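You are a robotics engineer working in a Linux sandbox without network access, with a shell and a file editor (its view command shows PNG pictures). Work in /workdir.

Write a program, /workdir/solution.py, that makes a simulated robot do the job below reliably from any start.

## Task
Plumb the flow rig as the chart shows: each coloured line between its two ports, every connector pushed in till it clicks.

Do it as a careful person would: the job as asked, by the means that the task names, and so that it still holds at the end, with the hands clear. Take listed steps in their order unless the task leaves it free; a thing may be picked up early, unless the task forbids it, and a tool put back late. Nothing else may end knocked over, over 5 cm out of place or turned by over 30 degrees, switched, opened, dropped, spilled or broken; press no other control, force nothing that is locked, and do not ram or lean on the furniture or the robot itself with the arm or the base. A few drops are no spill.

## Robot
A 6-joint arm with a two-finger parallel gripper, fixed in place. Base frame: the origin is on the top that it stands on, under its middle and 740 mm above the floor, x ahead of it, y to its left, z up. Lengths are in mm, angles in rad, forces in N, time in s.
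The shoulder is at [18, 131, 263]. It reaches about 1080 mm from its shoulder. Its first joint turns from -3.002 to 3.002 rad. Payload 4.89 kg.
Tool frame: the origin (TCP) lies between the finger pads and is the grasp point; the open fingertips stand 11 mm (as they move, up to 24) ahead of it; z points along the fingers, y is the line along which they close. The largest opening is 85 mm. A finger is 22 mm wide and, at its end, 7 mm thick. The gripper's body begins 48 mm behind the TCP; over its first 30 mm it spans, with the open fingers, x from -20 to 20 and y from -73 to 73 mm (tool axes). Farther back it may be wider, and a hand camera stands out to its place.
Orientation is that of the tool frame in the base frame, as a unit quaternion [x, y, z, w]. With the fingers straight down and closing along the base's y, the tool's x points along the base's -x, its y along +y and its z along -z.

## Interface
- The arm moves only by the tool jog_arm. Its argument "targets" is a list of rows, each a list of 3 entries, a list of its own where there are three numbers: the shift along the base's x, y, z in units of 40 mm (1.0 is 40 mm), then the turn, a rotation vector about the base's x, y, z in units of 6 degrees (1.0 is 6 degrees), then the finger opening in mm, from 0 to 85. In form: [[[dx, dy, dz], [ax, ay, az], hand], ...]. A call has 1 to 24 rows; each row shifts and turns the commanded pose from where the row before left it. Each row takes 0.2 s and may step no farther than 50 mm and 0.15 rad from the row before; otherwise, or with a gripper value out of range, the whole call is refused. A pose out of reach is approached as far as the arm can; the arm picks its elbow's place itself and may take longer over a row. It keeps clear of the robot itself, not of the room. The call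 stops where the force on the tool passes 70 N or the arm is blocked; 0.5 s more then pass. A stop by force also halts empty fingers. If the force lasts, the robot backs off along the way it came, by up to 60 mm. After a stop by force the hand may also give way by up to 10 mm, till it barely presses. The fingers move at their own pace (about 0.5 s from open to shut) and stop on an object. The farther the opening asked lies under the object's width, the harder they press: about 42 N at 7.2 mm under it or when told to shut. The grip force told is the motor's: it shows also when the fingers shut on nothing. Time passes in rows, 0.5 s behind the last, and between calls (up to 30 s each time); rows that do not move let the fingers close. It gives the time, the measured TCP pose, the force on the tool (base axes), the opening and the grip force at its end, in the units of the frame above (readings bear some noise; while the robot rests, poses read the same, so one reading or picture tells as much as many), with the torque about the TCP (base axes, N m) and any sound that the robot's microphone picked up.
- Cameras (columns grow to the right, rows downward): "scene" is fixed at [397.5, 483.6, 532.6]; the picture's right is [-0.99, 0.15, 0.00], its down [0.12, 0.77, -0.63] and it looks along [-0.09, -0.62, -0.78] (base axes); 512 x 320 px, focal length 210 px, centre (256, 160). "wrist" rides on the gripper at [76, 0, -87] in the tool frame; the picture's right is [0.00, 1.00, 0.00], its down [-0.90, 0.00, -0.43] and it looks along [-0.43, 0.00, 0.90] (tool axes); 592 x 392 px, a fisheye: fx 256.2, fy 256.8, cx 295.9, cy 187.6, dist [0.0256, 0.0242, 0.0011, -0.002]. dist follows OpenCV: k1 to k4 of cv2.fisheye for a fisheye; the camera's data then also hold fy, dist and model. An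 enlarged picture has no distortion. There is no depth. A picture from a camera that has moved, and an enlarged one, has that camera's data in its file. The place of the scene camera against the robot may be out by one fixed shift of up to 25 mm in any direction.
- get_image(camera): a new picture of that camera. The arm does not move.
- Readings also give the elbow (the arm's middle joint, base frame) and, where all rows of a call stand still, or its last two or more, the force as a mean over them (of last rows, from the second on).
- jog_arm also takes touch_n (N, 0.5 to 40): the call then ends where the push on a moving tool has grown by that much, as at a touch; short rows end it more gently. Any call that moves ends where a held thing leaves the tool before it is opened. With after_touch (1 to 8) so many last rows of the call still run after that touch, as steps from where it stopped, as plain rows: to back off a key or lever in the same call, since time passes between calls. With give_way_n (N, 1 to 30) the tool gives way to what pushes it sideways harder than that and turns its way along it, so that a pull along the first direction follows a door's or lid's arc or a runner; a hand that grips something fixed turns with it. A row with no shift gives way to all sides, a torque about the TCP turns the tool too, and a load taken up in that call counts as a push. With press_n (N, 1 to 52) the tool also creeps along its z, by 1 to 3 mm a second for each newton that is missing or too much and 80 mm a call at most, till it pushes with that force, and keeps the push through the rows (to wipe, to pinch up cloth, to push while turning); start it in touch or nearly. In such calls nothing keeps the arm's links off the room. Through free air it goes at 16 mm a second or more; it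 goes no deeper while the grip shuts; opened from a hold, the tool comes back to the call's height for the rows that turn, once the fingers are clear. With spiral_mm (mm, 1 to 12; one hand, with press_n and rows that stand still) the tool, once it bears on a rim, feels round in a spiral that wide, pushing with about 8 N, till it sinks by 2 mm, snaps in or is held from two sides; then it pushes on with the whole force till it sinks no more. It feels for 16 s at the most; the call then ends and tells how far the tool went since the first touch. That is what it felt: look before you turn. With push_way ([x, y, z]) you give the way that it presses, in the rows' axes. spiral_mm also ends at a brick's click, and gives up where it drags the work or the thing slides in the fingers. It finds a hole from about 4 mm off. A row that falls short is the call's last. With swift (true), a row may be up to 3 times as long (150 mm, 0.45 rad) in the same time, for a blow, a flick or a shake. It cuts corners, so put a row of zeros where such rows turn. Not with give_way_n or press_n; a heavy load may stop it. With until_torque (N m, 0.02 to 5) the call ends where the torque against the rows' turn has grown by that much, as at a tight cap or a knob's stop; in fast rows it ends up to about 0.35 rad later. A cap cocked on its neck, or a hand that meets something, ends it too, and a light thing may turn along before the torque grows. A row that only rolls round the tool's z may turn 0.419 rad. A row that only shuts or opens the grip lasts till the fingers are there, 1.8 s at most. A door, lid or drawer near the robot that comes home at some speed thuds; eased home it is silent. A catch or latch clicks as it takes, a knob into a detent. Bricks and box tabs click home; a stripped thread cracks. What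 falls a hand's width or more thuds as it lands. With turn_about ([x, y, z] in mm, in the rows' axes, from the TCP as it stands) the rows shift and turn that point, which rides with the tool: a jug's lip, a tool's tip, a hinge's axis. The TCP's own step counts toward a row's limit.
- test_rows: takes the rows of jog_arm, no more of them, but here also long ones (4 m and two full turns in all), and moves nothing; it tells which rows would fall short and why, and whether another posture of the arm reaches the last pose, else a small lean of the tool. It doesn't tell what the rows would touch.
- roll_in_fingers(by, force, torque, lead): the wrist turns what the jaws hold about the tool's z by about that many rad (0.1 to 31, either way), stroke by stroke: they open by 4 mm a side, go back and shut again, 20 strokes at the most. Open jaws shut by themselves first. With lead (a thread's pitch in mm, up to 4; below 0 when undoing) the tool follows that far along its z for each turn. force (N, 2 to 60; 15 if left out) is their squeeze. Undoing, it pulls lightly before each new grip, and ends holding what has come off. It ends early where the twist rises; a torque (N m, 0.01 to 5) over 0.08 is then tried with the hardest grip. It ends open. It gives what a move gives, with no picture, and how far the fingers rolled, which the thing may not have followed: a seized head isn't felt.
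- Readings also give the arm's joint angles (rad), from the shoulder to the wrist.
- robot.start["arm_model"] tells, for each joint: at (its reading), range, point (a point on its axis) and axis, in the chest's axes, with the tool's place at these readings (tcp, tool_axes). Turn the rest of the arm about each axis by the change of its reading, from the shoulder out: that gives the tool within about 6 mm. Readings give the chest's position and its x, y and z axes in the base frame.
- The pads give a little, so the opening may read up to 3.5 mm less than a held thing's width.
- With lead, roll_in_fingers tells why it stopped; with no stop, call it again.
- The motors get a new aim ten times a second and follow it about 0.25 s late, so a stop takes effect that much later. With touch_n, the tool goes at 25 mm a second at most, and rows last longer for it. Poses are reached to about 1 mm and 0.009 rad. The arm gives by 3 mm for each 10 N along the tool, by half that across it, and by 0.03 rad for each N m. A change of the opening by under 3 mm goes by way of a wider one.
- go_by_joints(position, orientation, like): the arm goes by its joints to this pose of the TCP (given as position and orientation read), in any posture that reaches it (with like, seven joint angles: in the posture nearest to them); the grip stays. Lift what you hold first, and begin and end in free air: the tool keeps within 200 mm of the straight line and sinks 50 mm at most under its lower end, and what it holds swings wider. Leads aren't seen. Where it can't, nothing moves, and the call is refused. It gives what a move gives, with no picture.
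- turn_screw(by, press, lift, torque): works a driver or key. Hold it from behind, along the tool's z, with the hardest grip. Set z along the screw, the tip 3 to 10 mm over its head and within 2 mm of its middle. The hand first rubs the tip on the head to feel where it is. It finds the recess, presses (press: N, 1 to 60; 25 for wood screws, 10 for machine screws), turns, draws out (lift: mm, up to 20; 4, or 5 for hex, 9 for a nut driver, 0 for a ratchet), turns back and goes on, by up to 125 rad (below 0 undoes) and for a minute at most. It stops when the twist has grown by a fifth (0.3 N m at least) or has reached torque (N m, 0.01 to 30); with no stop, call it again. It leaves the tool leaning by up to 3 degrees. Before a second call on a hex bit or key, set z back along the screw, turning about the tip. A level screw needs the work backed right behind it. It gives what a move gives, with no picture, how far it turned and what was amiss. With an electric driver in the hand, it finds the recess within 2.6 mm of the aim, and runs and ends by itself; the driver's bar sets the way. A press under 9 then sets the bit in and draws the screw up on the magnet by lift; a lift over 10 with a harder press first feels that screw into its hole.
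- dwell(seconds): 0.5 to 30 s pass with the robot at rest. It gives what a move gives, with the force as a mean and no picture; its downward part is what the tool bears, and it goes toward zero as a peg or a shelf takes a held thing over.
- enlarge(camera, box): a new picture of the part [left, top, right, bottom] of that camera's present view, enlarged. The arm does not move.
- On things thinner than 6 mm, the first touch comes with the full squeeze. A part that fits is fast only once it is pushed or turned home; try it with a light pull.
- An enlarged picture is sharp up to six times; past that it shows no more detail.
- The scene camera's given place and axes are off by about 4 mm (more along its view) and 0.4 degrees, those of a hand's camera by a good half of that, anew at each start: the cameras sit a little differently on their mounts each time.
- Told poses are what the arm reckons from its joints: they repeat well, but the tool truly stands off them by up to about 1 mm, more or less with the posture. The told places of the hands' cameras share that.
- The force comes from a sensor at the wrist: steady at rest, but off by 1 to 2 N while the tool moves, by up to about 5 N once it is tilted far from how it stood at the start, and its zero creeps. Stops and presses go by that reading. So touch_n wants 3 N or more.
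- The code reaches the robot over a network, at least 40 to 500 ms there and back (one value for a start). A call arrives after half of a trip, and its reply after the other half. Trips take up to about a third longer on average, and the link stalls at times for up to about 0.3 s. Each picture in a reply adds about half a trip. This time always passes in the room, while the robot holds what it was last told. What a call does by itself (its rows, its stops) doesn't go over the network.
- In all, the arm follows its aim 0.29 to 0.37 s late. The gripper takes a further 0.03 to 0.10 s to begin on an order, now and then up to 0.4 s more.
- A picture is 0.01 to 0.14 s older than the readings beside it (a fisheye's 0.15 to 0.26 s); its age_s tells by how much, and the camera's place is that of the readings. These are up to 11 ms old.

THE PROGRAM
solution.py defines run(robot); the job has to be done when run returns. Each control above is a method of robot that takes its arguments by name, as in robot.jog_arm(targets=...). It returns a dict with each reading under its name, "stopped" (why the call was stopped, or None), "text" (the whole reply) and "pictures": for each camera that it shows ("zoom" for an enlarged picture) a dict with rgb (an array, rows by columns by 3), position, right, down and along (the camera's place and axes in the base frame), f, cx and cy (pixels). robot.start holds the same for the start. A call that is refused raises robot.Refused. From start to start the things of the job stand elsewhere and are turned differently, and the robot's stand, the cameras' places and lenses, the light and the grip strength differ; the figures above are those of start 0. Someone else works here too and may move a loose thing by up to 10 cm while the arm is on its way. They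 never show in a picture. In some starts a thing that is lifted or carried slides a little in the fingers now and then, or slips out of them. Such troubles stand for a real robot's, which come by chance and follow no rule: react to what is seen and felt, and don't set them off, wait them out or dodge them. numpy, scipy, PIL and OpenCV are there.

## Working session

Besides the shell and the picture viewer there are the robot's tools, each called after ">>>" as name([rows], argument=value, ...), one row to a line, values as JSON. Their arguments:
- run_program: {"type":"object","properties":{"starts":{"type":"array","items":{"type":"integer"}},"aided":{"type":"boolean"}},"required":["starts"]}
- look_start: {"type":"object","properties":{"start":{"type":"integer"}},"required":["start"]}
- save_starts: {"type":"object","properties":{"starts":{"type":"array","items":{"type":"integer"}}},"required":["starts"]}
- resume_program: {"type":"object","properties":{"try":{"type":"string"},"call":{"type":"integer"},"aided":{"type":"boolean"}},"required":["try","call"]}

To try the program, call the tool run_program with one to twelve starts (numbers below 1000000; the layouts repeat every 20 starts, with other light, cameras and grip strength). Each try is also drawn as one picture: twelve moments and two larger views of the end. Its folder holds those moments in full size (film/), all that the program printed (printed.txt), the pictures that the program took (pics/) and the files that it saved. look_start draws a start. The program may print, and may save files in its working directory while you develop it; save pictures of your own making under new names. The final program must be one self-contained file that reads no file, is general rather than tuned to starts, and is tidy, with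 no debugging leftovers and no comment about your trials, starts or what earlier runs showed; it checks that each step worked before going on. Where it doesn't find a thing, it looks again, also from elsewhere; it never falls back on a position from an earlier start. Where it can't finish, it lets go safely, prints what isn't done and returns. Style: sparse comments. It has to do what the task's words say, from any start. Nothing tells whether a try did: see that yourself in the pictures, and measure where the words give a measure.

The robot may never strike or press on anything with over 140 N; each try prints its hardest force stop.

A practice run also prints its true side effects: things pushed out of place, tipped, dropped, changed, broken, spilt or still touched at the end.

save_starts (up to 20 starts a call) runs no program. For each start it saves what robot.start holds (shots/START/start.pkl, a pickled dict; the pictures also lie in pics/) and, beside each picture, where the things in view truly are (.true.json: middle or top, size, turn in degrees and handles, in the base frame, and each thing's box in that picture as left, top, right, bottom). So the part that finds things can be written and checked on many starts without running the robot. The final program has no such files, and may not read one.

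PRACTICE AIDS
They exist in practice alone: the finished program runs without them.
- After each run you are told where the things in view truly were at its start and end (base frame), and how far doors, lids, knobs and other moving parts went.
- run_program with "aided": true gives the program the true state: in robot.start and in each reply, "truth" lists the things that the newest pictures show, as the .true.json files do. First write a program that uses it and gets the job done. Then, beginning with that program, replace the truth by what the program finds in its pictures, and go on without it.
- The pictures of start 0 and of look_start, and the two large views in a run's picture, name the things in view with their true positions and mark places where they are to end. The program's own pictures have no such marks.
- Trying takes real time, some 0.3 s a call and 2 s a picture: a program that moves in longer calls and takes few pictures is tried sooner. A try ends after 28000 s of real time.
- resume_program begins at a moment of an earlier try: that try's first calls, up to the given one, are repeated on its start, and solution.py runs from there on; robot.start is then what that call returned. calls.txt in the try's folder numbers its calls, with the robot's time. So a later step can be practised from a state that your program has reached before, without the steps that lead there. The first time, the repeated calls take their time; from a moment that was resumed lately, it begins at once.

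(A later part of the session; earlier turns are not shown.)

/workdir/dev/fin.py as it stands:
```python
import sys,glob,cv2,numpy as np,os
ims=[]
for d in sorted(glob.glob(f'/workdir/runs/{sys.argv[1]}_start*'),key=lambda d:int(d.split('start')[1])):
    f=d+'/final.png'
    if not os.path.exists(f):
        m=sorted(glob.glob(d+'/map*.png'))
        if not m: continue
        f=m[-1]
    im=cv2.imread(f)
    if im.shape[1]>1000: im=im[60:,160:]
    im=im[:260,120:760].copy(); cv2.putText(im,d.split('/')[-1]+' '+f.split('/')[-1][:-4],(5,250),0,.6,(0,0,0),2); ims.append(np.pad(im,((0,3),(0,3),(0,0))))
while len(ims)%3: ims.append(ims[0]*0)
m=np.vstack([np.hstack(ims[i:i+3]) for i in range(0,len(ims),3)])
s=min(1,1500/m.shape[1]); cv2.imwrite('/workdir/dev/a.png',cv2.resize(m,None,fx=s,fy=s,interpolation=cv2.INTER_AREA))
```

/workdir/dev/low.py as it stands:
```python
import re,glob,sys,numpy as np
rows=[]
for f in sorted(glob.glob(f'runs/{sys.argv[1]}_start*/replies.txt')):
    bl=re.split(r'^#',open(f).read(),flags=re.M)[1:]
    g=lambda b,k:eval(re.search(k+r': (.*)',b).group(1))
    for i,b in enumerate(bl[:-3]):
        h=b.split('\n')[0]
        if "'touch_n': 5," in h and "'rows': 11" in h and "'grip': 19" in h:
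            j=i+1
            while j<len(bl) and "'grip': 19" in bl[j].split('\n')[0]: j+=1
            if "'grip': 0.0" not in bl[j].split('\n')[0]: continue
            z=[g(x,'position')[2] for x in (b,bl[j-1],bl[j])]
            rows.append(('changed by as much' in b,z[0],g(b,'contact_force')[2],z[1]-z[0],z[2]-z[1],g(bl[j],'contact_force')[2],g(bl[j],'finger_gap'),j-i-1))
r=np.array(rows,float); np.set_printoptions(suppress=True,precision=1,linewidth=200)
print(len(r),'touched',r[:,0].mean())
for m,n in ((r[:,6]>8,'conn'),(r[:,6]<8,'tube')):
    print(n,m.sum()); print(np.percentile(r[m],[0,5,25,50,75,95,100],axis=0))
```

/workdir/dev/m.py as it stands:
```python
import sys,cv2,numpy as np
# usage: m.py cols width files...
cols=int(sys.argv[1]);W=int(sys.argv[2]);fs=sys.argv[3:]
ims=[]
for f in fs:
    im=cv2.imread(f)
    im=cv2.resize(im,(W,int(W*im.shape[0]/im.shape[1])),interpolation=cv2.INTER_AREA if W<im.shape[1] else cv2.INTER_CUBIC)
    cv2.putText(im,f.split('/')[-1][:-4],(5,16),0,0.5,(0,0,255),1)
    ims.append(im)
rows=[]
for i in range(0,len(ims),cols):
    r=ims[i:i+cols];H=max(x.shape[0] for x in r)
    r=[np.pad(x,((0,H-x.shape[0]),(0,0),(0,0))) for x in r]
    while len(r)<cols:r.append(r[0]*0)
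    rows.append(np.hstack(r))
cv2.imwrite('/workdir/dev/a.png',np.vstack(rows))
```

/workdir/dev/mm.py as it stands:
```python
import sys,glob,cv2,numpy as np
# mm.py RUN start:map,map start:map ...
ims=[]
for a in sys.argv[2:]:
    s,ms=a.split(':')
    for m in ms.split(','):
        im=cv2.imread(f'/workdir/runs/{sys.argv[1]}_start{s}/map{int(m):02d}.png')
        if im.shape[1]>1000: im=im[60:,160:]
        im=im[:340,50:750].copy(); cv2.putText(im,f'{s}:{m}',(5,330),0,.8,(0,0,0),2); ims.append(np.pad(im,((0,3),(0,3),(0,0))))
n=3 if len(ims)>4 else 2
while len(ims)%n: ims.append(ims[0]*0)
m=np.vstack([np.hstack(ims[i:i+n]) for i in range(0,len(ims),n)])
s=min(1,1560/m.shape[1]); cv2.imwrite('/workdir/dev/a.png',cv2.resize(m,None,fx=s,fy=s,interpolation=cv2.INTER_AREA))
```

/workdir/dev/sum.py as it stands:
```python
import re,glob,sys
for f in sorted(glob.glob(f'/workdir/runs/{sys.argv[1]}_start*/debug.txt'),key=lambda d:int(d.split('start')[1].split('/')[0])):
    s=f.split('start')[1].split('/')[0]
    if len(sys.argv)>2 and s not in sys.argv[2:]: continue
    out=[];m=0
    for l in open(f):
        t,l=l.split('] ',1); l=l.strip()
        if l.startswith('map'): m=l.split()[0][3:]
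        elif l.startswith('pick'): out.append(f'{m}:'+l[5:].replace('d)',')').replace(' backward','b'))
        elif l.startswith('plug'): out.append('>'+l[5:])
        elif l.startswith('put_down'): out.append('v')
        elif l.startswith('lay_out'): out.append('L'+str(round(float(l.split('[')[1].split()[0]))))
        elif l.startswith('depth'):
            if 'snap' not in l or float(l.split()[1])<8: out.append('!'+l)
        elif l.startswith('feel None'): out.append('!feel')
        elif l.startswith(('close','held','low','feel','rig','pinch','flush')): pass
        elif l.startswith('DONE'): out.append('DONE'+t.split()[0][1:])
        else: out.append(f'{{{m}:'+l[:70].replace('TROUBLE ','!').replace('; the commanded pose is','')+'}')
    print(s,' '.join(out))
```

>>> run_program(starts=[5,18,0,3,2,4,8,12,15,17,10,14])

```text
start 5: the program ran to its end; ended at 1063 s after 662 calls; force stops 0; side effects: none; picture: runs/023_start5/film.png
truly, at the start (base frame, mm): blue line middle [160.0, 555.0, 3.0]; blue luer connector middle [252.0, 509.0, 6.0], turned -129.0 degrees; blue luer connector middle [224.0, 475.0, 6.0], turned -129.0 degrees; red line middle [-42.0, 503.0, 3.0]; red luer connector middle [52.0, 461.0, 6.0], turned -127.0 degrees; red luer connector middle [26.0, 425.0, 6.0], turned -126.0 degrees; yellow line middle [273.0, 645.0, 3.0]; yellow luer connector middle [375.0, 628.0, 6.0], turned -112.0 degrees; yellow luer connector middle [358.0, 587.0, 6.0], turned -112.0 degrees; green line middle [77.0, 445.0, 3.0]; green luer connector middle [178.0, 425.0, 6.0], turned -113.0 degrees; green luer connector middle [161.0, 385.0, 6.0], turned -113.0 degrees
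truly, at the end (base frame, mm): blue line middle [307.0, 608.0, 22.0]; blue luer connector middle [423.0, 595.0, 45.0], turned -135.0 degrees; blue luer connector middle [321.0, 493.0, 45.0], turned -135.0 degrees; red line middle [273.0, 574.0, 23.0]; red luer connector middle [388.0, 560.0, 45.0], turned -135.0 degrees; red luer connector middle [285.0, 457.0, 45.0], turned -135.0 degrees; yellow line middle [160.0, 458.0, 31.0]; yellow luer connector middle [183.0, 356.0, 45.0], turned 43.0 degrees; yellow luer connector middle [250.0, 422.0, 45.0], turned 45.0 degrees; green line middle [41.0, 347.0, 23.0]; green luer connector middle [147.0, 319.0, 45.0], turned -135.0 degrees; green luer connector middle [73.0, 245.0, 45.0], turned -135.0 degrees; plumbing chart middle [404.0, 220.0, 193.0], turned -133.0 degrees
no clearing
Looking again: injected
Looking again: injected
Looking again: something lies under the fingers
Looking again: something lies under the fingers
Looking again: something lies under the fingers
Looking again: something lies under the fingers
Looking again: something lies under the fingers
Looking again: something lies under the fingers
Looking again: injected
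All lines are plugged as the chart shows.

start 18: the program ran to its end; ended at 806 s after 498 calls; force stops 0; side effects: none; picture: runs/023_start18/film.png
truly, at the start (base frame, mm): blue line middle [761.0, 10.0, 4.0]; blue luer connector middle [775.0, -92.0, 6.0], turned 172.0 degrees; blue luer connector middle [731.0, -86.0, 6.0], turned 172.0 degrees; red line middle [641.0, 103.0, 3.0]; yellow line middle [848.0, 1.0, 3.0]; yellow luer connector middle [877.0, -98.0, 6.0], turned -176.0 degrees; yellow luer connector middle [833.0, -101.0, 6.0], turned -176.0 degrees; green line middle [727.0, 112.0, 3.0]; plumbing chart middle [738.0, -394.0, 193.0], turned 178.0 degrees
truly, at the end (base frame, mm): blue line middle [896.0, -38.0, 22.0]; blue luer connector middle [970.0, -128.0, 45.0], turned -180.0 degrees; blue luer connector middle [825.0, -128.0, 45.0], turned 180.0 degrees; red line middle [846.0, -36.0, 23.0]; red luer connector middle [920.0, -128.0, 45.0], turned -180.0 degrees; red luer connector middle [775.0, -128.0, 45.0], turned 180.0 degrees; yellow line middle [679.0, -33.0, 23.0]; yellow luer connector middle [725.0, -128.0, 45.0], turned 180.0 degrees; yellow luer connector middle [630.0, -129.0, 45.0], turned -180.0 degrees; green line middle [526.0, -33.0, 23.0]; green luer connector middle [580.0, -128.0, 45.0], turned -179.0 degrees; green luer connector middle [475.0, -128.0, 45.0], turned -180.0 degrees; plumbing chart middle [738.0, -394.0, 193.0], turned 178.0 degrees
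no clearing
Looking again: injected
Looking again: injected
Looking again: there is no room for the fingers
Looking again: injected
All lines are plugged as the chart shows.

start 0: the program ran to its end; ended at 804 s after 439 calls; force stops 0; side effects: none; picture: runs/023_start0/film.png
truly, at the start (base frame, mm): blue line middle [795.0, 48.0, 4.0]; blue luer connector middle [774.0, -52.0, 6.0], turned 157.0 degrees; blue luer connector middle [733.0, -34.0, 6.0], turned 154.0 degrees; red line middle [509.0, 23.0, 3.0]; red luer connector middle [577.0, -55.0, 6.0], turned -151.0 degrees; red luer connector middle [538.0, -76.0, 6.0], turned -151.0 degrees; yellow line middle [849.0, 24.0, 3.0]; yellow luer connector middle [869.0, -78.0, 6.0], turned 179.0 degrees; yellow luer connector middle [824.0, -76.0, 6.0], turned 176.0 degrees; green line middle [682.0, 53.0, 3.0]; green luer connector middle [670.0, -49.0, 6.0], turned 161.0 degrees; green luer connector middle [628.0, -35.0, 6.0], turned 161.0 degrees
truly, at the end (base frame, mm): blue line middle [898.0, -37.0, 22.0]; blue luer connector middle [970.0, -128.0, 45.0], turned -180.0 degrees; blue luer connector middle [825.0, -128.0, 45.0], turned 180.0 degrees; red line middle [848.0, -36.0, 24.0]; red luer connector middle [920.0, -128.0, 45.0], turned 180.0 degrees; red luer connector middle [775.0, -128.0, 45.0], turned -180.0 degrees; yellow line middle [677.0, -33.0, 23.0]; yellow luer connector middle [725.0, -129.0, 45.0], turned -180.0 degrees; yellow luer connector middle [630.0, -129.0, 45.0], turned 180.0 degrees; green line middle [527.0, -32.0, 25.0]; green luer connector middle [580.0, -128.0, 45.0], turned -180.0 degrees; green luer connector middle [475.0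, -128.0, 45.0], turned 180.0 degrees; plumbing chart middle [811.0, -387.0, 193.0], turned 177.0 degrees
Looking again: injected
Looking again: injected
Looking again: injected
All lines are plugged as the chart shows.

start 3: the program ran to its end; ended at 797 s after 454 calls; force stops 0; side effects: none; picture: runs/023_start3/film.png
truly, at the start (base frame, mm): blue line middle [816.0, 50.0, 3.0]; blue luer connector middle [865.0, -39.0, 6.0], turned -164.0 degrees; blue luer connector middle [823.0, -52.0, 6.0], turned -164.0 degrees; red line middle [463.0, 10.0, 3.0]; red luer connector middle [514.0, -79.0, 6.0], turned -162.0 degrees; red luer connector middle [472.0, -92.0, 6.0], turned -162.0 degrees; yellow line middle [964.0, 65.0, 3.0]; yellow luer connector middle [964.0, -38.0, 6.0], turned 168.0 degrees; yellow luer connector middle [921.0, -29.0, 6.0], turned 168.0 degrees; green line middle [658.0, 38.0, 3.0]; green luer connector middle [707.0, -53.0, 6.0], turned -164.0 degrees; green luer connector middle [664.0, -65.0, 6.0], turned -164.0 degrees
truly, at the end (base frame, mm): blue line middle [898.0, -37.0, 24.0]; blue luer connector middle [970.0, -128.0, 45.0], turned -180.0 degrees; blue luer connector middle [825.0, -128.0, 45.0], turned 180.0 degrees; red line middle [848.0, -36.0, 24.0]; red luer connector middle [920.0, -128.0, 45.0], turned -180.0 degrees; red luer connector middle [775.0, -128.0, 45.0], turned 180.0 degrees; yellow line middle [677.0, -33.0, 22.0]; yellow luer connector middle [725.0, -128.0, 45.0], turned -179.0 degrees; yellow luer connector middle [630.0, -128.0, 45.0], turned -180.0 degrees; green line middle [528.0, -33.0, 23.0]; green luer connector middle [580.0, -128.0, 45.0], turned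 -180.0 degrees; green luer connector middle [475.0, -128.0, 45.0], turned -180.0 degrees; plumbing chart middle [766.0, -378.0, 193.0], turned 177.0 degrees
no clearing
Looking again: stopped in row 9: the held thing left the tool; the commanded pose is now the measured one
Looking again: injected
Looking again: injected
Looking again: injected
Looking again: there is no room for the fingers
All lines are plugged as the chart shows.

start 2: the program ran to its end; ended at 705 s after 473 calls; force stops 0; side effects: none; picture: runs/023_start2/film.png
truly, at the start (base frame, mm): blue line middle [209.0, 607.0, 3.0]; blue luer connector middle [296.0, 554.0, 6.0], turned -134.0 degrees; blue luer connector middle [265.0, 522.0, 6.0], turned -134.0 degrees; red line middle [43.0, 468.0, 3.0]; red luer connector middle [87.0, 375.0, 6.0], turned -166.0 degrees; red luer connector middle [45.0, 365.0, 6.0], turned -166.0 degrees; yellow line middle [192.0, 691.0, 3.0]; yellow luer connector middle [292.0, 665.0, 6.0], turned -117.0 degrees; yellow luer connector middle [272.0, 626.0, 6.0], turned -117.0 degrees; green line middle [128.0, 577.0, 3.0]; green luer connector middle [168.0, 482.0, 6.0], turned -170.0 degrees; green luer connector middle [124.0, 474.0, 6.0], turned -170.0 degrees; plumbing chart middle [427.0, 261.0, 193.0], turned -137.0 degrees
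truly, at the end (base frame, mm): blue line middle [307.0, 609.0, 24.0]; blue luer connector middle [423.0, 595.0, 45.0], turned -135.0 degrees; blue luer connector middle [321.0, 493.0, 45.0], turned -135.0 degrees; red line middle [273.0, 575.0, 24.0]; red luer connector middle [388.0, 560.0, 45.0], turned -135.0 degrees; red luer connector middle [285.0, 457.0, 45.0], turned -135.0 degrees; yellow line middle [147.0, 455.0, 25.0]; yellow luer connector middle [250.0, 422.0, 45.0], turned -135.0 degrees; yellow luer connector middle [183.0, 355.0, 45.0], turned -135.0 degrees; green line middle [42.0, 349.0, 25.0]; green luer connector middle [147.0, 319.0, 45.0], turned -135.0 degrees; green luer connector middle [73.0, 245.0, 45.0], turned -135.0 degrees; plumbing chart middle [427.0, 261.0, 193.0], turned -137.0 degrees
Looking again: injected
Looking again: injected
Looking again: injected
All lines are plugged as the chart shows.

start 4: the program ran to its end; ended at 676 s after 446 calls; force stops 0; side effects: none; picture: runs/023_start4/film.png
truly, at the start (base frame, mm): blue line middle [193.0, 591.0, 3.0]; blue luer connector middle [268.0, 521.0, 6.0], turned -145.0 degrees; blue luer connector middle [232.0, 496.0, 6.0], turned -145.0 degrees; red line middle [-43.0, 434.0, 3.0]; red luer connector middle [59.0, 421.0, 6.0], turned -109.0 degrees; red luer connector middle [45.0, 380.0, 6.0], turned -109.0 degrees; yellow line middle [182.0, 707.0, 3.0]; yellow luer connector middle [269.0, 653.0, 6.0], turned -134.0 degrees; yellow luer connector middle [239.0, 621.0, 6.0], turned -134.0 degrees; green line middle [36.0, 494.0, 3.0]; green luer connector middle [136.0, 469.0, 6.0], turned -117.0 degrees; green luer connector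 middle [116.0, 429.0, 6.0], turned -117.0 degrees; plumbing chart middle [419.0, 228.0, 193.0], turned -136.0 degrees
truly, at the end (base frame, mm): blue line middle [307.0, 609.0, 24.0]; blue luer connector middle [423.0, 595.0, 45.0], turned -135.0 degrees; blue luer connector middle [321.0, 493.0, 45.0], turned -135.0 degrees; red line middle [273.0, 575.0, 24.0]; red luer connector middle [388.0, 560.0, 45.0], turned -135.0 degrees; red luer connector middle [285.0, 457.0, 45.0], turned -135.0 degrees; yellow line middle [149.0, 457.0, 23.0]; yellow luer connector middle [250.0, 422.0, 45.0], turned -135.0 degrees; yellow luer connector middle [183.0, 355.0, 45.0], turned -135.0 degrees; green line middle [41.0, 349.0, 25.0]; green luer connector middle [147.0, 319.0, 45.0], turned -134.0 degrees; green luer connector middle [73.0, 245.0, 45.0], turned -135.0 degrees; plumbing chart middle [419.0, 228.0, 193.0], turned -136.0 degrees
Looking again: injected
Looking again: the connector did not touch the panel
All lines are plugged as the chart shows.

start 8: the program ran to its end; ended at 674 s after 399 calls; force stops 0; side effects: none; picture: runs/023_start8/film.png
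truly, at the start (base frame, mm): blue line middle [168.0, 552.0, 3.0]; blue luer connector middle [266.0, 524.0, 6.0], turned -119.0 degrees; blue luer connector middle [245.0, 485.0, 6.0], turned -119.0 degrees; red line middle [21.0, 475.0, 3.0]; red luer connector middle [91.0, 401.0, 6.0], turned -148.0 degrees; red luer connector middle [59.0, 380.0, 6.0], turned -147.0 degrees; yellow line middle [237.0, 630.0, 3.0]; yellow luer connector middle [337.0, 607.0, 6.0], turned -115.0 degrees; yellow luer connector middle [318.0, 568.0, 6.0], turned -115.0 degrees; green line middle [88.0, 537.0, 5.0]; green luer connector middle [173.0, 489.0, 7.0], turned 66.0 degrees; green luer connector middle [148.0, 457.0, 6.0], turned 33.0 degrees
truly, at the end (base frame, mm): blue line middle [308.0, 610.0, 24.0]; blue luer connector middle [423.0, 595.0, 45.0], turned -135.0 degrees; blue luer connector middle [321.0, 493.0, 45.0], turned -135.0 degrees; red line middle [270.0, 571.0, 22.0]; red luer connector middle [388.0, 560.0, 45.0], turned -135.0 degrees; red luer connector middle [285.0, 457.0, 45.0], turned -135.0 degrees; yellow line middle [150.0, 457.0, 24.0]; yellow luer connector middle [250.0, 422.0, 45.0], turned -135.0 degrees; yellow luer connector middle [183.0, 355.0, 46.0], turned -135.0 degrees; green line middle [43.0, 350.0, 26.0]; green luer connector middle [73.0, 245.0, 45.0], turned 45.0 degrees; green luer connector middle [147.0, 319.0, 45.0], turned 45.0 degrees; plumbing chart middle [392.0, 204.0, 193.0], turned -133.0 degrees
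no clearing
Looking again: injected
Looking again: injected
All lines are plugged as the chart shows.

start 12: the program ran to its end; ended at 778 s after 475 calls; force stops 0; side effects: none; picture: runs/023_start12/film.png
truly, at the start (base frame, mm): blue line middle [878.0, 11.0, 8.0]; red line middle [549.0, 97.0, 3.0]; red luer connector middle [579.0, -1.0, 6.0], turned -175.0 degrees; red luer connector middle [536.0, -5.0, 6.0], turned -175.0 degrees; yellow line middle [918.0, 106.0, 3.0]; green line middle [661.0, 0.0, 3.0]; plumbing chart middle [723.0, -382.0, 193.0], turned -180.0 degrees
truly, at the end (base frame, mm): blue line middle [897.0, -37.0, 22.0]; blue luer connector middle [970.0, -128.0, 45.0], turned -180.0 degrees; blue luer connector middle [825.0, -128.0, 45.0], turned 179.0 degrees; red line middle [848.0, -36.0, 25.0]; red luer connector middle [920.0, -128.0, 45.0], turned -179.0 degrees; red luer connector middle [775.0, -128.0, 45.0], turned 180.0 degrees; yellow line middle [676.0, -33.0, 23.0]; yellow luer connector middle [725.0, -128.0, 44.0], turned 180.0 degrees; yellow luer connector middle [630.0, -128.0, 45.0], turned -180.0 degrees; green line middle [526.0, -33.0, 27.0]; green luer connector middle [475.0, -128.0, 45.0], turned 0.0 degrees; green luer connector middle [580.0, -128.0, 45.0], turned 1.0 degrees; plumbing chart middle [723.0, -382.0, 193.0], turned -180.0 degrees
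no clearing
Looking again: injected
Looking again: injected
Looking again: there is no room for the fingers
Looking again: injected
All lines are plugged as the chart shows.

start 15: the program ran to its end; ended at 643 s after 391 calls; force stops 0; side effects: none; picture: runs/023_start15/film.png
truly, at the start (base frame, mm): blue line middle [179.0, 575.0, 6.0]; blue luer connector middle [245.0, 500.0, 6.0], turned -145.0 degrees; blue luer connector middle [209.0, 475.0, 6.0], turned -145.0 degrees; red line middle [65.0, 399.0, 3.0]; red luer connector middle [106.0, 305.0, 6.0], turned -169.0 degrees; red luer connector middle [63.0, 296.0, 6.0], turned -169.0 degrees; yellow line middle [152.0, 669.0, 3.0]; yellow luer connector middle [238.0, 612.0, 6.0], turned -136.0 degrees; yellow luer connector middle [207.0, 581.0, 6.0], turned -136.0 degrees; green line middle [61.0, 567.0, 3.0]; green luer connector middle [161.0, 542.0, 6.0], turned -116.0 degrees; green luer connector middle [141.0, 503.0, 6.0], turned -116.0 degrees
truly, at the end (base frame, mm): blue line middle [311.0, 612.0, 24.0]; blue luer connector middle [423.0, 595.0, 45.0], turned -134.0 degrees; blue luer connector middle [321.0, 493.0, 45.0], turned -135.0 degrees; red line middle [271.0, 573.0, 24.0]; red luer connector middle [388.0, 560.0, 45.0], turned -135.0 degrees; red luer connector middle [285.0, 457.0, 45.0], turned -135.0 degrees; yellow line middle [150.0, 458.0, 24.0]; yellow luer connector middle [250.0, 422.0, 45.0], turned -135.0 degrees; yellow luer connector middle [183.0, 355.0, 45.0], turned -136.0 degrees; green line middle [45.0, 351.0, 23.0]; green luer connector middle [73.0, 245.0, 45.0], turned -135.0 degrees; plumbing chart middle [432.0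, 243.0, 193.0], turned -133.0 degrees
no clearing
Looking again: injected
All lines are plugged as the chart shows.

start 17: the program ran to its end; ended at 803 s after 495 calls; force stops 0; side effects: none; picture: runs/023_start17/film.png
truly, at the start (base frame, mm): blue line middle [131.0, 519.0, 4.0]; blue luer connector middle [233.0, 510.0, 6.0], turned -108.0 degrees; blue luer connector middle [220.0, 468.0, 6.0], turned -108.0 degrees; red line middle [-59.0, 387.0, 3.0]; red luer connector middle [41.0, 366.0, 6.0], turned -114.0 degrees; red luer connector middle [24.0, 326.0, 6.0], turned -114.0 degrees; yellow line middle [260.0, 634.0, 3.0]; yellow luer connector middle [349.0, 582.0, 6.0], turned -133.0 degrees; yellow luer connector middle [319.0, 550.0, 6.0], turned -133.0 degrees; green line middle [124.0, 516.0, 6.0]; green luer connector middle [154.0, 423.0, 7.0], turned 26.0 degrees; green luer connector middle [124.0, 417.0, 6.0], turned -5.0 degrees
truly, at the end (base frame, mm): blue line middle [307.0, 608.0, 26.0]; blue luer connector middle [321.0, 493.0, 45.0], turned 45.0 degrees; blue luer connector middle [423.0, 595.0, 45.0], turned 45.0 degrees; red line middle [273.0, 575.0, 23.0]; red luer connector middle [388.0, 560.0, 45.0], turned -135.0 degrees; red luer connector middle [285.0, 457.0, 45.0], turned -135.0 degrees; yellow line middle [148.0, 455.0, 22.0]; yellow luer connector middle [250.0, 422.0, 45.0], turned -135.0 degrees; yellow luer connector middle [183.0, 355.0, 45.0], turned -135.0 degrees; green line middle [44.0, 350.0, 26.0]; green luer connector middle [73.0, 245.0, 45.0], turned 45.0 degrees; plumbing chart middle [490.0, 268.0, 193.0], turned -137.0 degrees
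Looking again: injected
Looking again: injected
Looking again: injected
Looking again: stopped in row 7: the held thing left the tool; the commanded pose is now the measured one
All lines are plugged as the chart shows.

start 10: the program ran to its end; ended at 767 s after 489 calls; force stops 0; side effects: none; picture: runs/023_start10/film.png
truly, at the start (base frame, mm): blue line middle [785.0, 85.0, 3.0]; blue luer connector middle [803.0, -16.0, 6.0], turned 178.0 degrees; blue luer connector middle [759.0, -14.0, 6.0], turned 178.0 degrees; red line middle [553.0, 35.0, 3.0]; red luer connector middle [588.0, -62.0, 6.0], turned -173.0 degrees; red luer connector middle [544.0, -68.0, 6.0], turned -173.0 degrees; yellow line middle [923.0, 79.0, 3.0]; yellow luer connector middle [893.0, -20.0, 6.0], turned 151.0 degrees; yellow luer connector middle [855.0, 2.0, 6.0], turned 151.0 degrees; green line middle [696.0, 84.0, 3.0]; green luer connector middle [699.0, -19.0, 6.0], turned 169.0 degrees; green luer connector middle [656.0, -11.0, 6.0], turned 169.0 degrees
truly, at the end (base frame, mm): blue line middle [898.0, -37.0, 24.0]; blue luer connector middle [970.0, -129.0, 45.0], turned -180.0 degrees; blue luer connector middle [825.0, -129.0, 45.0], turned 179.0 degrees; red line middle [850.0, -37.0, 23.0]; red luer connector middle [920.0, -129.0, 45.0], turned 180.0 degrees; red luer connector middle [775.0, -129.0, 45.0], turned 180.0 degrees; yellow line middle [681.0, -33.0, 23.0]; yellow luer connector middle [725.0, -129.0, 45.0], turned 180.0 degrees; yellow luer connector middle [630.0, -129.0, 45.0], turned 179.0 degrees; green line middle [527.0, -33.0, 25.0]; green luer connector middle [580.0, -129.0, 45.0], turned 180.0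 degrees; green luer connector middle [475.0, -129.0, 45.0], turned 179.0 degrees; plumbing chart middle [754.0, -365.0, 193.0], turned 179.0 degrees
Looking again: injected
Looking again: injected
Looking again: injected
Looking again: something lies under the fingers
Looking again: stopped in row 8: the held thing left the tool; the commanded pose is now the measured one
All lines are plugged as the chart shows.

start 14: the program ran to its end; ended at 723 s after 462 calls; force stops 1, the hardest at 70 N; side effects: none; picture: runs/023_start14/film.png
truly, at the start (base frame, mm): blue line middle [181.0, 549.0, 3.0]; blue luer connector middle [269.0, 498.0, 6.0], turned -132.0 degrees; blue luer connector middle [240.0, 465.0, 6.0], turned -132.0 degrees; red line middle [63.0, 436.0, 3.0]; red luer connector middle [144.0, 373.0, 6.0], turned -140.0 degrees; red luer connector middle [110.0, 344.0, 6.0], turned -140.0 degrees; yellow line middle [305.0, 693.0, 3.0]; yellow luer connector middle [359.0, 605.0, 6.0], turned -161.0 degrees; yellow luer connector middle [317.0, 591.0, 6.0], turned -161.0 degrees; green line middle [112.0, 495.0, 3.0]; green luer connector middle [197.0, 436.0, 6.0], turned -138.0 degrees; green luer connector middle [164.0, 406.0, 6.0], turned -138.0 degrees; plumbing chart middle [512.0, 300.0, 193.0], turned -137.0 degrees
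truly, at the end (base frame, mm): blue line middle [308.0, 609.0, 22.0]; blue luer connector middle [423.0, 595.0, 45.0], turned -135.0 degrees; blue luer connector middle [321.0, 493.0, 45.0], turned -135.0 degrees; red line middle [273.0, 576.0, 24.0]; red luer connector middle [388.0, 560.0, 45.0], turned -135.0 degrees; red luer connector middle [285.0, 457.0, 45.0], turned -135.0 degrees; yellow line middle [149.0, 456.0, 23.0]; yellow luer connector middle [250.0, 422.0, 45.0], turned -135.0 degrees; yellow luer connector middle [183.0, 355.0, 45.0], turned -135.0 degrees; green line middle [44.0, 351.0, 24.0]; green luer connector middle [73.0, 245.0, 45.0], turned -136.0 degrees; plumbing chart middle [512.0, 300.0, 193.0], turned -137.0 degrees
no clearing
Looking again: injected
Looking again: injected
Looking again: injected
All lines are plugged as the chart shows.
```

```bash
cd /workdir && python3 dev/sum.py 023 5 14 4 10 | cut -c1-1700; grep -h flush runs/023_*/debug.txt | awk '{print $(NF-1)}' | sort -n | awk '{a[NR]=$1} END{print NR,a[1],a[int(NR*.05)],a[int(NR/2)],a[int(NR*.95)],a[NR]}'; python3 dev/low.py 023
```

```text
4 1:R(75,127,-64) v 2:R(88,150,-34) v 3:G(161,112,-72) >0 4:G(196,123,-19) >1 {4:DROP [181. 122. 115.]} {4:!injected} 5:G(183,109,-19) >1 6:Y(427,161,-89) L160 >3 7:Y(157,76,-123) >2 8:B(334,68,-100) >7 9:B(343,102,-148) >5 10:R(-45,105,-92) L315 >6 {10:!the connector did not touch the panel} 11:R(445,83,-90) L315 >6 12:R(349,114,-136) >4 DONE674s
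5 {0:noclear} 1:G(201,65,-69) L15 {1:DROP [125.  52. 410.]} {1:!injected} 2:Y(444,53,-67) L295 {2:DROP [236. 105. 294.]} {2:!injected} {3:tube y 71 80 True [341. 204.]} {4:tube y 98 80 True [262. 147.]} {5:tube y 99 80 True [271. 262.]} {6:tube y 99 80 True [345. 212.]} {7:tube y 99 80 True [330. 219.]} 8:Y(229,165,-102) L295 >2 {9:tube y 96 80 True [331. 212.]} {10:tube y 27 80 False} {10:no shift} {10:!something lies under the fingers} {11:tube y 27 80 False} {11:no shift} {11:!something lies under the fingers} {12:tube y 27 80 False} {12:no shift} {12:!something lies under the fingers} {13:tube y 27 80 False} {13:no shift} {13:!something lies under the fingers} {14:tube y 97 80 False} {14:no shift} {14:!something lies under the fingers} {15:tube y 27 80 False} {15:no shift} {15:!something lies under the fingers} {16:tube y 27 80 False} {16:no shift} {16:tug y 27 True [326. 222.]} {17:tube y 98 80 True [258. 253.]} 18:Y(243,212,-53) >3 19:B(319,78,-104) L406 >7 20:B(395,87,-129) >5 21:R(87,162,-137) L420 {21:DROP [414.  38. 366.]} {21:!injected} 22:G(99,90,-156) L90 >0 23:G(101,110,-53) >1 {24:tube r 99 80 True [430. 119.]} 25:R(465,63,-70) L315 >6 26:R(320,127,-133) >4 DONE1060s
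10 1:R(67,73,-82) v {1:DROP [-100.  112.  116.]} {1:!injected} 2:R(48,114,-53) v {2:DROP [ 44. 118.  86.]} {2:!injected} 3:R(55,114,-58) v 4:G(179,130,-101) >0 5:G(179,128,-20) >1 6:Y(417,123,-119) L159 {6:DROP [264.  43. 410.]} {6:!injected} {7:!something lies under the fingers} {8:tube y 99 80 True [235. 179.]} 9:Y(294,99,-90) L159 >3 10:Y(102,128,-144) >2 11:B(333,129,-99) >7 12:B(319,144,-166) >5 13:R(-46,104,-91) L315 {13:!stopped in row 8: the held thing left the tool; the commanded } 14:R(-40,100,-90) L315 >6 15:R(327,108,-133) >4 DONE763s
14 {0:noclear} 1:G(222,60,-93) L15 {1:DROP [222.  70. 350.]} {1:!injected} {2:tube g 99 80 True [ 63. 158.]} 3:G(176,87,-70) L15 {3:DROP [173.  70. 309.]} {3:!injected} 4:G(165,78,-152) L15 >1 5:G(2,82,-123) >0 {5:DROP [  0.  95. 115.]} {5:!injected} 6:G(-25,63,-126) >0 7:Y(417,83,-116) L225 >2 8:Y(245,67,-70) >3 9:B(317,51,-88) L404 >7 10:B(396,57,-109) >5 {11:tube r 99 80 True [299. 228.]} 12:R(287,113,-97) L315 >6 13:R(335,98,-129) >4 DONE721s
96 -0.9 -0.4 0.1 0.6 1.2
159 touched 0.8364779874213837
conn 136
[[ 0.  24.8 -0.5  0.8 -0.1 -1.1 11.5  1. ]
 [ 0.  25.5  0.   1.  -0.1 -0.8 11.5  1. ]
 [ 1.  25.8  0.5  1.3 -0.1 -0.2 11.6  1. ]
 [ 1.  26.   0.9  1.8  0.   0.2 12.   1. ]
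 [ 1.  26.2  1.5  2.   0.   0.5 12.   1. ]
 [ 1.  27.3  3.7  3.   0.2  1.  12.1  2. ]
 [ 1.  27.5  4.5  3.2  1.1  1.4 12.1  3. ]]
tube 23
[[ 1.  23.6 -0.5  1.  -0.1 -0.9  2.4  1. ]
 [ 1.  23.8  0.3  1.  -0.1 -0.8  2.4  1. ]
 [ 1.  24.4  0.6  1.3  0.  -0.2  2.5  1. ]
 [ 1.  24.5  0.9  1.8  0.   0.1  2.8  1. ]
 [ 1.  24.6  1.1  2.1  0.   0.3  2.8  2. ]
 [ 1.  24.7  1.4  2.9  0.   0.5  3.3  2. ]
 [ 1.  25.2 10.3  4.   0.1  0.7  3.6  2. ]]
```

```bash
cd /workdir && python3 - <<'E'
import re
bl=re.split(r'^#',open('runs/023_start14/replies.txt').read(),flags=re.M)[1:]
for i,b in enumerate(bl):
    if 'passed its limit' in b:
        for x in bl[i-4:i+2]:
            print(' | '.join(l for l in x.split('\n') if l and not l.startswith(('chest','elbow','ft_','joints allow','orientation','time')))[:520])
E
grep -n "did not touch" -B6 runs/023_start4/debug.txt | cut -c1-160
```

```text
182 jog_arm {'rows': 4, 'sum': [-54.7, -9.4, -0.4], 'grip': 50.0} | position: [-9.8, 266.0, 95.2] | contact_force: [0.4, 0.5, -0.5] | mean force: [-0.1, 0.25, -0.31] | finger_gap: 50.1 | grip_force: 0.0 | joint angles: [1.395, 0.002, 0.0, 2.597, 2.386, 1.648, 2.808]
184 jog_arm {'rows': 3, 'sum': [28.3, 4.3, -24.3], 'grip': 19.0} | position: [18.3, 270.2, 71.1] | contact_force: [0.2, 0.6, -0.2] | mean force: [0.84, 0.93, -0.14] | finger_gap: 18.8 | grip_force: 0.1 | joint angles: [1.297, 0.093, 0.0, 2.639, 2.543, 1.656, 2.702]
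185 jog_arm {'rows': 4, 'sum': [0.2, 0.1, -29.2], 'grip': 19.0} | position: [18.6, 270.6, 42.0] | contact_force: [1.1, 0.6, -0.9] | mean force: [0.98, 0.83, -0.73] | finger_gap: 18.8 | grip_force: 0.0 | joint angles: [1.299, 0.23, 0.0, 2.658, 2.705, 1.66, 2.714]
186 jog_arm {'touch_n': 5, 'rows': 11, 'sum': [-0.1, -0.3, -18.6], 'grip': 19.0} | position: [18.5, 271.5, 27.5] | contact_force: [1.5, -0.1, 2.7] | finger_gap: 18.8 | grip_force: 0.1 | joint angles: [1.295, 0.302, 0.0, 2.662, 2.779, 1.655, 2.71] | stopped in row 10: the force on the tool changed by as much as was asked; the commanded pose now lies on the row's line, as far along as the tool got
187 jog_arm {'rows': 3, 'sum': [0.0, 0.0, 2.3], 'grip': 19.0} | position: [18.6, 271.6, 26.3] | contact_force: [0.9, 0.4, 0.8] | finger_gap: 18.8 | grip_force: 0.1 | joint angles: [1.299, 0.309, 0.0, 2.662, 2.786, 1.658, 2.712] | stops so far: 1, the hardest at 70 N | stopped in row 1: the force on the tool passed its limit at 70 N (the readings are from after the stop); the commanded pose is now the measured one
188 jog_arm {'rows': 3, 'sum': [0.0, 0.0, 2.5], 'grip': 19.0} | position: [18.5, 271.8, 28.3] | contact_force: [1.2, -0.1, -0.3] | mean force: [0.82, 0.02, -0.61] | finger_gap: 18.8 | grip_force: 0.0 | joint angles: [1.3, 0.298, 0.0, 2.66, 2.775, 1.658, 2.714] | stops so far: 1, the hardest at 70 N
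72-[477s #327] pick R(-45,105,-92d) 
73-[483s #331]  close R(-45,104,-92d) z 3.9 pitch 0 fit 0.90 (False, 0, 0)
74-[490s #335]  low [0.7 0.5 3.6] [ 1.1 -0.3  0.3]
75-[491s #337]  held [ 3.8 -0.  -4.8] pitch 3.3 fit 1.00 gap 12.0 t 97
76-[491s #337] lay_out [314.7  25.  410. ]
77-[506s #340] plug 6
78:[517s #345] TROUBLE the connector did not touch the panel
```

```bash
cd /workdir && cat > dev/rep.py <<'E'
import re,sys
bl=re.split(r'^#',open(f'/workdir/runs/{sys.argv[1]}/replies.txt').read(),flags=re.M)[1:]
for x in bl:
    if int(sys.argv[2])<=int(x.split()[0])<=int(sys.argv[3]):
        print(' | '.join(l for l in x.split('\n') if l and not l.startswith(('chest','elbow','ft_','joint','orientation','time','mean')))[:330])
E
python3 dev/rep.py 023_start4 334 347; python3 dev/m.py 4 420 runs/023_start4/t096_0* runs/023_start4/t096_1* runs/023_start4/t097* runs/023_start4/t098*; python3 -c "
import cv2; im=cv2.imread('/workdir/dev/a.png'); print(im.shape)"
```

```text
334 jog_arm {'touch_n': 5, 'rows': 11, 'sum': [-0.1, -0.4, -19.0], 'grip': 19.0} | position: [-28.8, 283.9, 26.1] | contact_force: [1.1, 0.8, 1.3] | finger_gap: 18.8 | grip_force: 0.0 | stopped in row 9: the force on the tool changed by as much as was asked; the commanded pose now lies on the row's line, as far along as the tool
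335 jog_arm {'rows': 3, 'sum': [0.0, 0.0, 1.6], 'grip': 19.0} | position: [-28.7, 284.2, 27.3] | contact_force: [0.8, 0.4, 0.5] | finger_gap: 18.8 | grip_force: 0.1
336 jog_arm {'rows': 3, 'sum': [0.0, 0.0, 0.0], 'grip': 0.0} | position: [-28.8, 283.9, 28.0] | contact_force: [1.2, 0.5, 0.3] | finger_gap: 12.0 | grip_force: 42.5
338 jog_arm {'rows': 19, 'sum': [29.2, -29.1, 382.0], 'grip': 0.0} | position: [-0.2, 254.6, 409.7] | contact_force: [1.8, 2.2, 1.4] | finger_gap: 12.0 | grip_force: 43.0
339 jog_arm {'rows': 22, 'sum': [286.0, 223.4, 0.3], 'grip': 0.0} | position: [285.7, 477.7, 409.5] | contact_force: [0.8, 0.6, 0.2] | finger_gap: 12.0 | grip_force: 42.2
340 jog_arm {'rows': 18, 'sum': [13.8, 170.0, -219.5], 'grip': 0.0} | position: [299.2, 647.8, 190.0] | contact_force: [0.6, 0.8, 0.0] | finger_gap: 12.0 | grip_force: 42.9
341 jog_arm {'rows': 7, 'sum': [28.7, -28.3, -75.0], 'grip': 0.0} | position: [327.8, 620.1, 115.4] | contact_force: [0.6, 0.3, 0.0] | finger_gap: 12.0 | grip_force: 42.7
342 jog_arm {'rows': 7, 'sum': [33.2, -33.5, -50.0], 'grip': 0.0} | position: [360.9, 586.4, 65.4] | contact_force: [0.9, 0.7, 0.3] | finger_gap: 12.0 | grip_force: 43.1
344 jog_arm {'touch_n': 5, 'rows': 4, 'sum': [7.9, -7.5, -0.1], 'grip': 0.0} | position: [368.8, 579.0, 65.2] | contact_force: [0.7, 0.5, -0.1] | finger_gap: 12.0 | grip_force: 42.6
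345 jog_arm {'touch_n': 3.5, 'rows': 24, 'sum': [9.9, -9.9, 0.0], 'grip': 0.0} | position: [377.6, 570.0, 65.3] | contact_force: [-1.1, 2.8, 0.1] | finger_gap: 12.0 | grip_force: 43.0
346 jog_arm {'rows': 10, 'sum': [-46.2, 46.0, 0.0], 'grip': 0.0} | position: [332.1, 615.3, 64.8] | contact_force: [1.4, -0.2, 0.2] | finger_gap: 12.0 | grip_force: 43.0
347 jog_arm {'touch_n': 6, 'rows': 13, 'sum': [0.0, 0.0, -20.5], 'grip': 0.0} | position: [331.9, 615.3, 44.1] | contact_force: [1.3, 0.5, 0.2] | finger_gap: 12.0 | grip_force: 43.2
(420, 1680, 3)
```

View /workdir/dev/a.png

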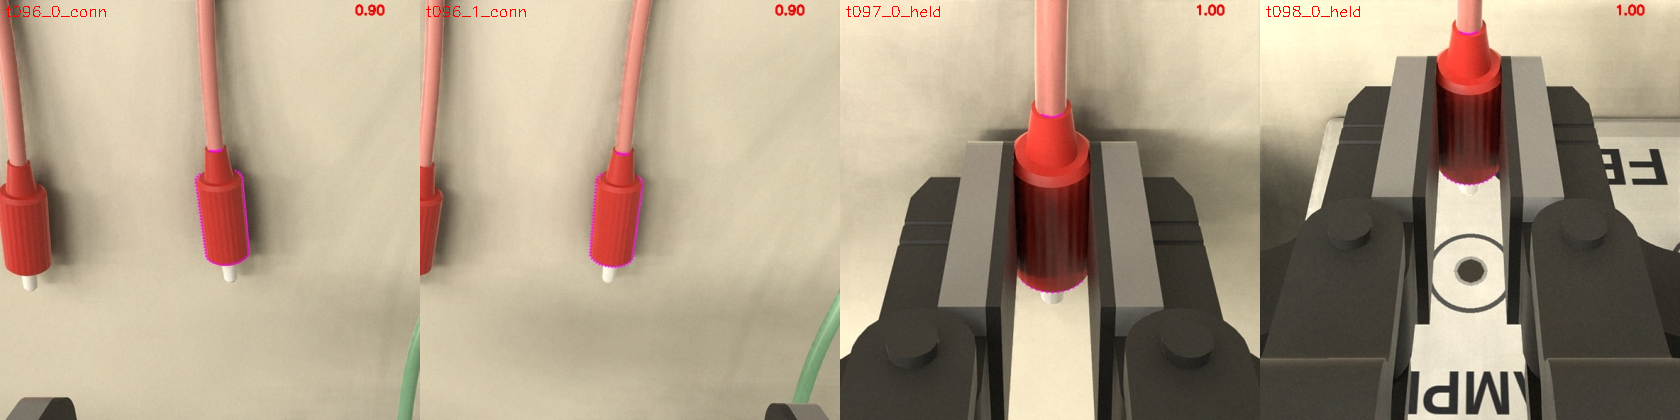

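```bash
cd /workdir && python3 dev/mm.py 023 5:3,4,5,6,7,8,9,10,16,17,18,22; grep "pinch" runs/023_start5/debug.txt | cut -c1-60 | tr '\n' ' '
```

```text
[126s #102]  pinch [210.9 170.6] [158s #120]  pinch [327.6 178.7] [192s #138]  pinch [279.4 178.5] [224s #155]  pinch [321.8 225.1] [257s #173]  pinch [338.9 158. ] [350s #226]  pinch [235.6 169.2] [383s #244]  pinch [298.2 192.3] [405s #257]  pinch [298.3 192.6] [428s #270]  pinch [297.4 191.5] [450s #283]  pinch [280.9 209.6] [473s #296]  pinch [297.8 190.6] [496s #309]  pinch [254.9 238.8] [518s #322]  pinch [276.1 214.6] [547s #339]  pinch [281.2 242.2] [896s #557]  pinch [361.  128.9] 
```

View /workdir/dev/a.png

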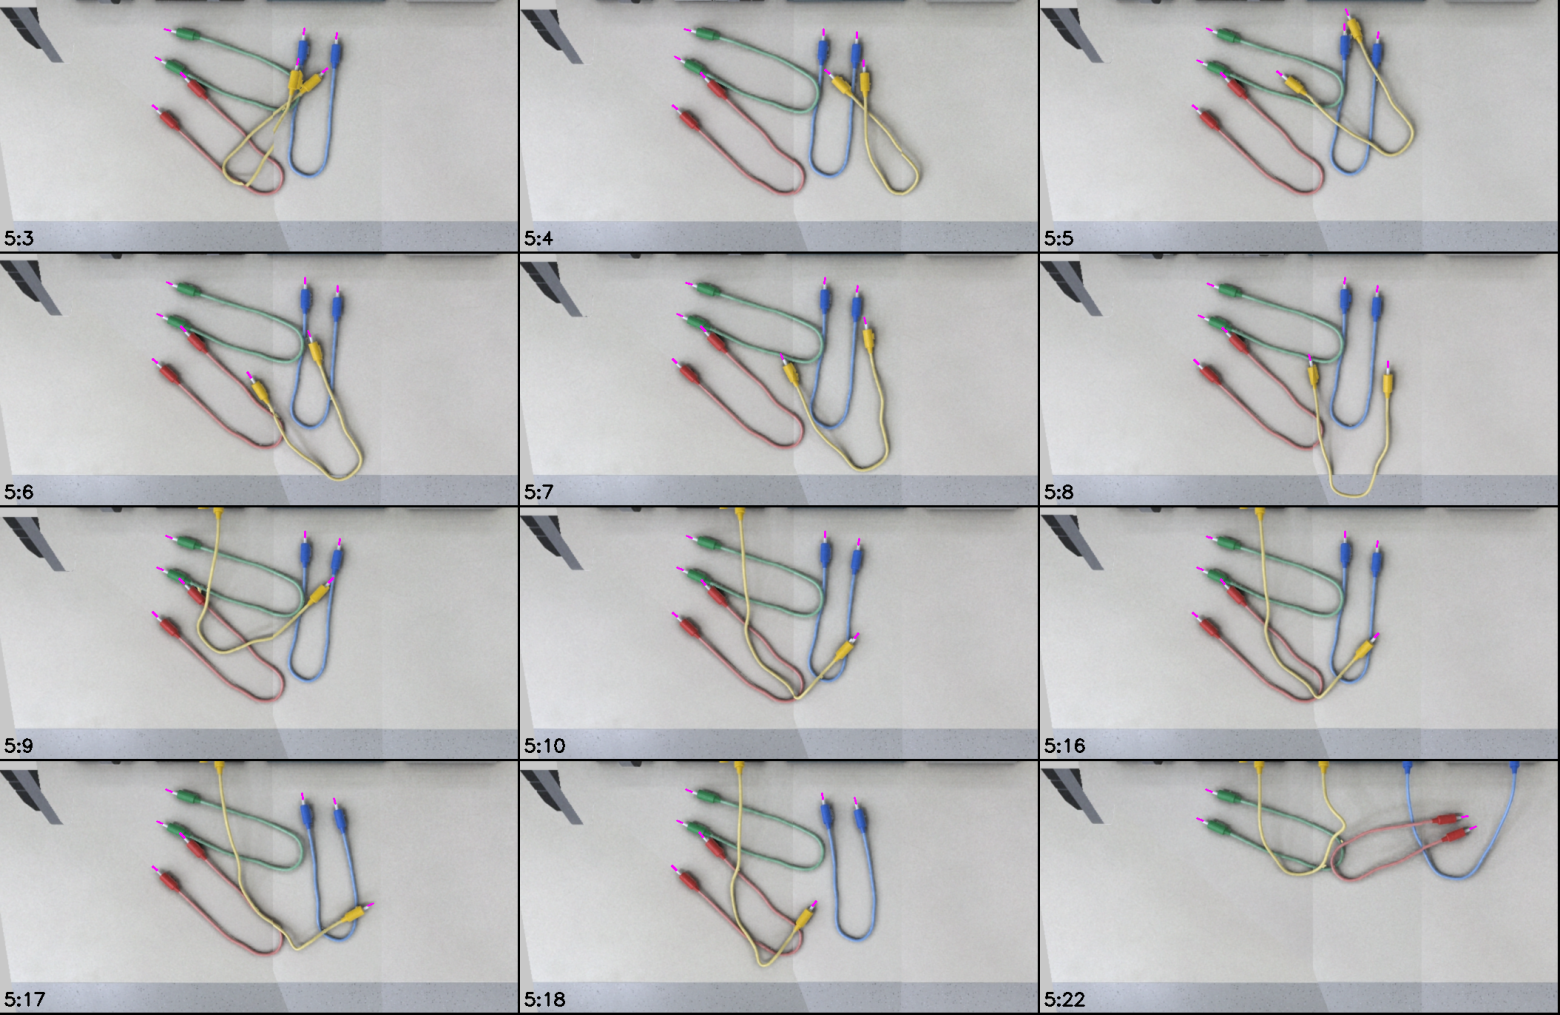

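```bash
cd /workdir && python3 dev/fin.py 023; python3 dev/sum.py 023 | python3 -c "
import sys,re
for l in sys.stdin: print(l.split()[0], ' '.join(re.findall(r'(tube \w|tug \w) \d+ (?:\d+ )?True',l)))"
```

```text
0 
2 tube y
3 
4 
5 tube y tube y tube y tube y tube y tube y tug y tube y tube r
8 
10 tube y
12 tube y
14 tube g tube r
15 tube g
17 tube g tube b
18 tube y tube y tube y tube y
```

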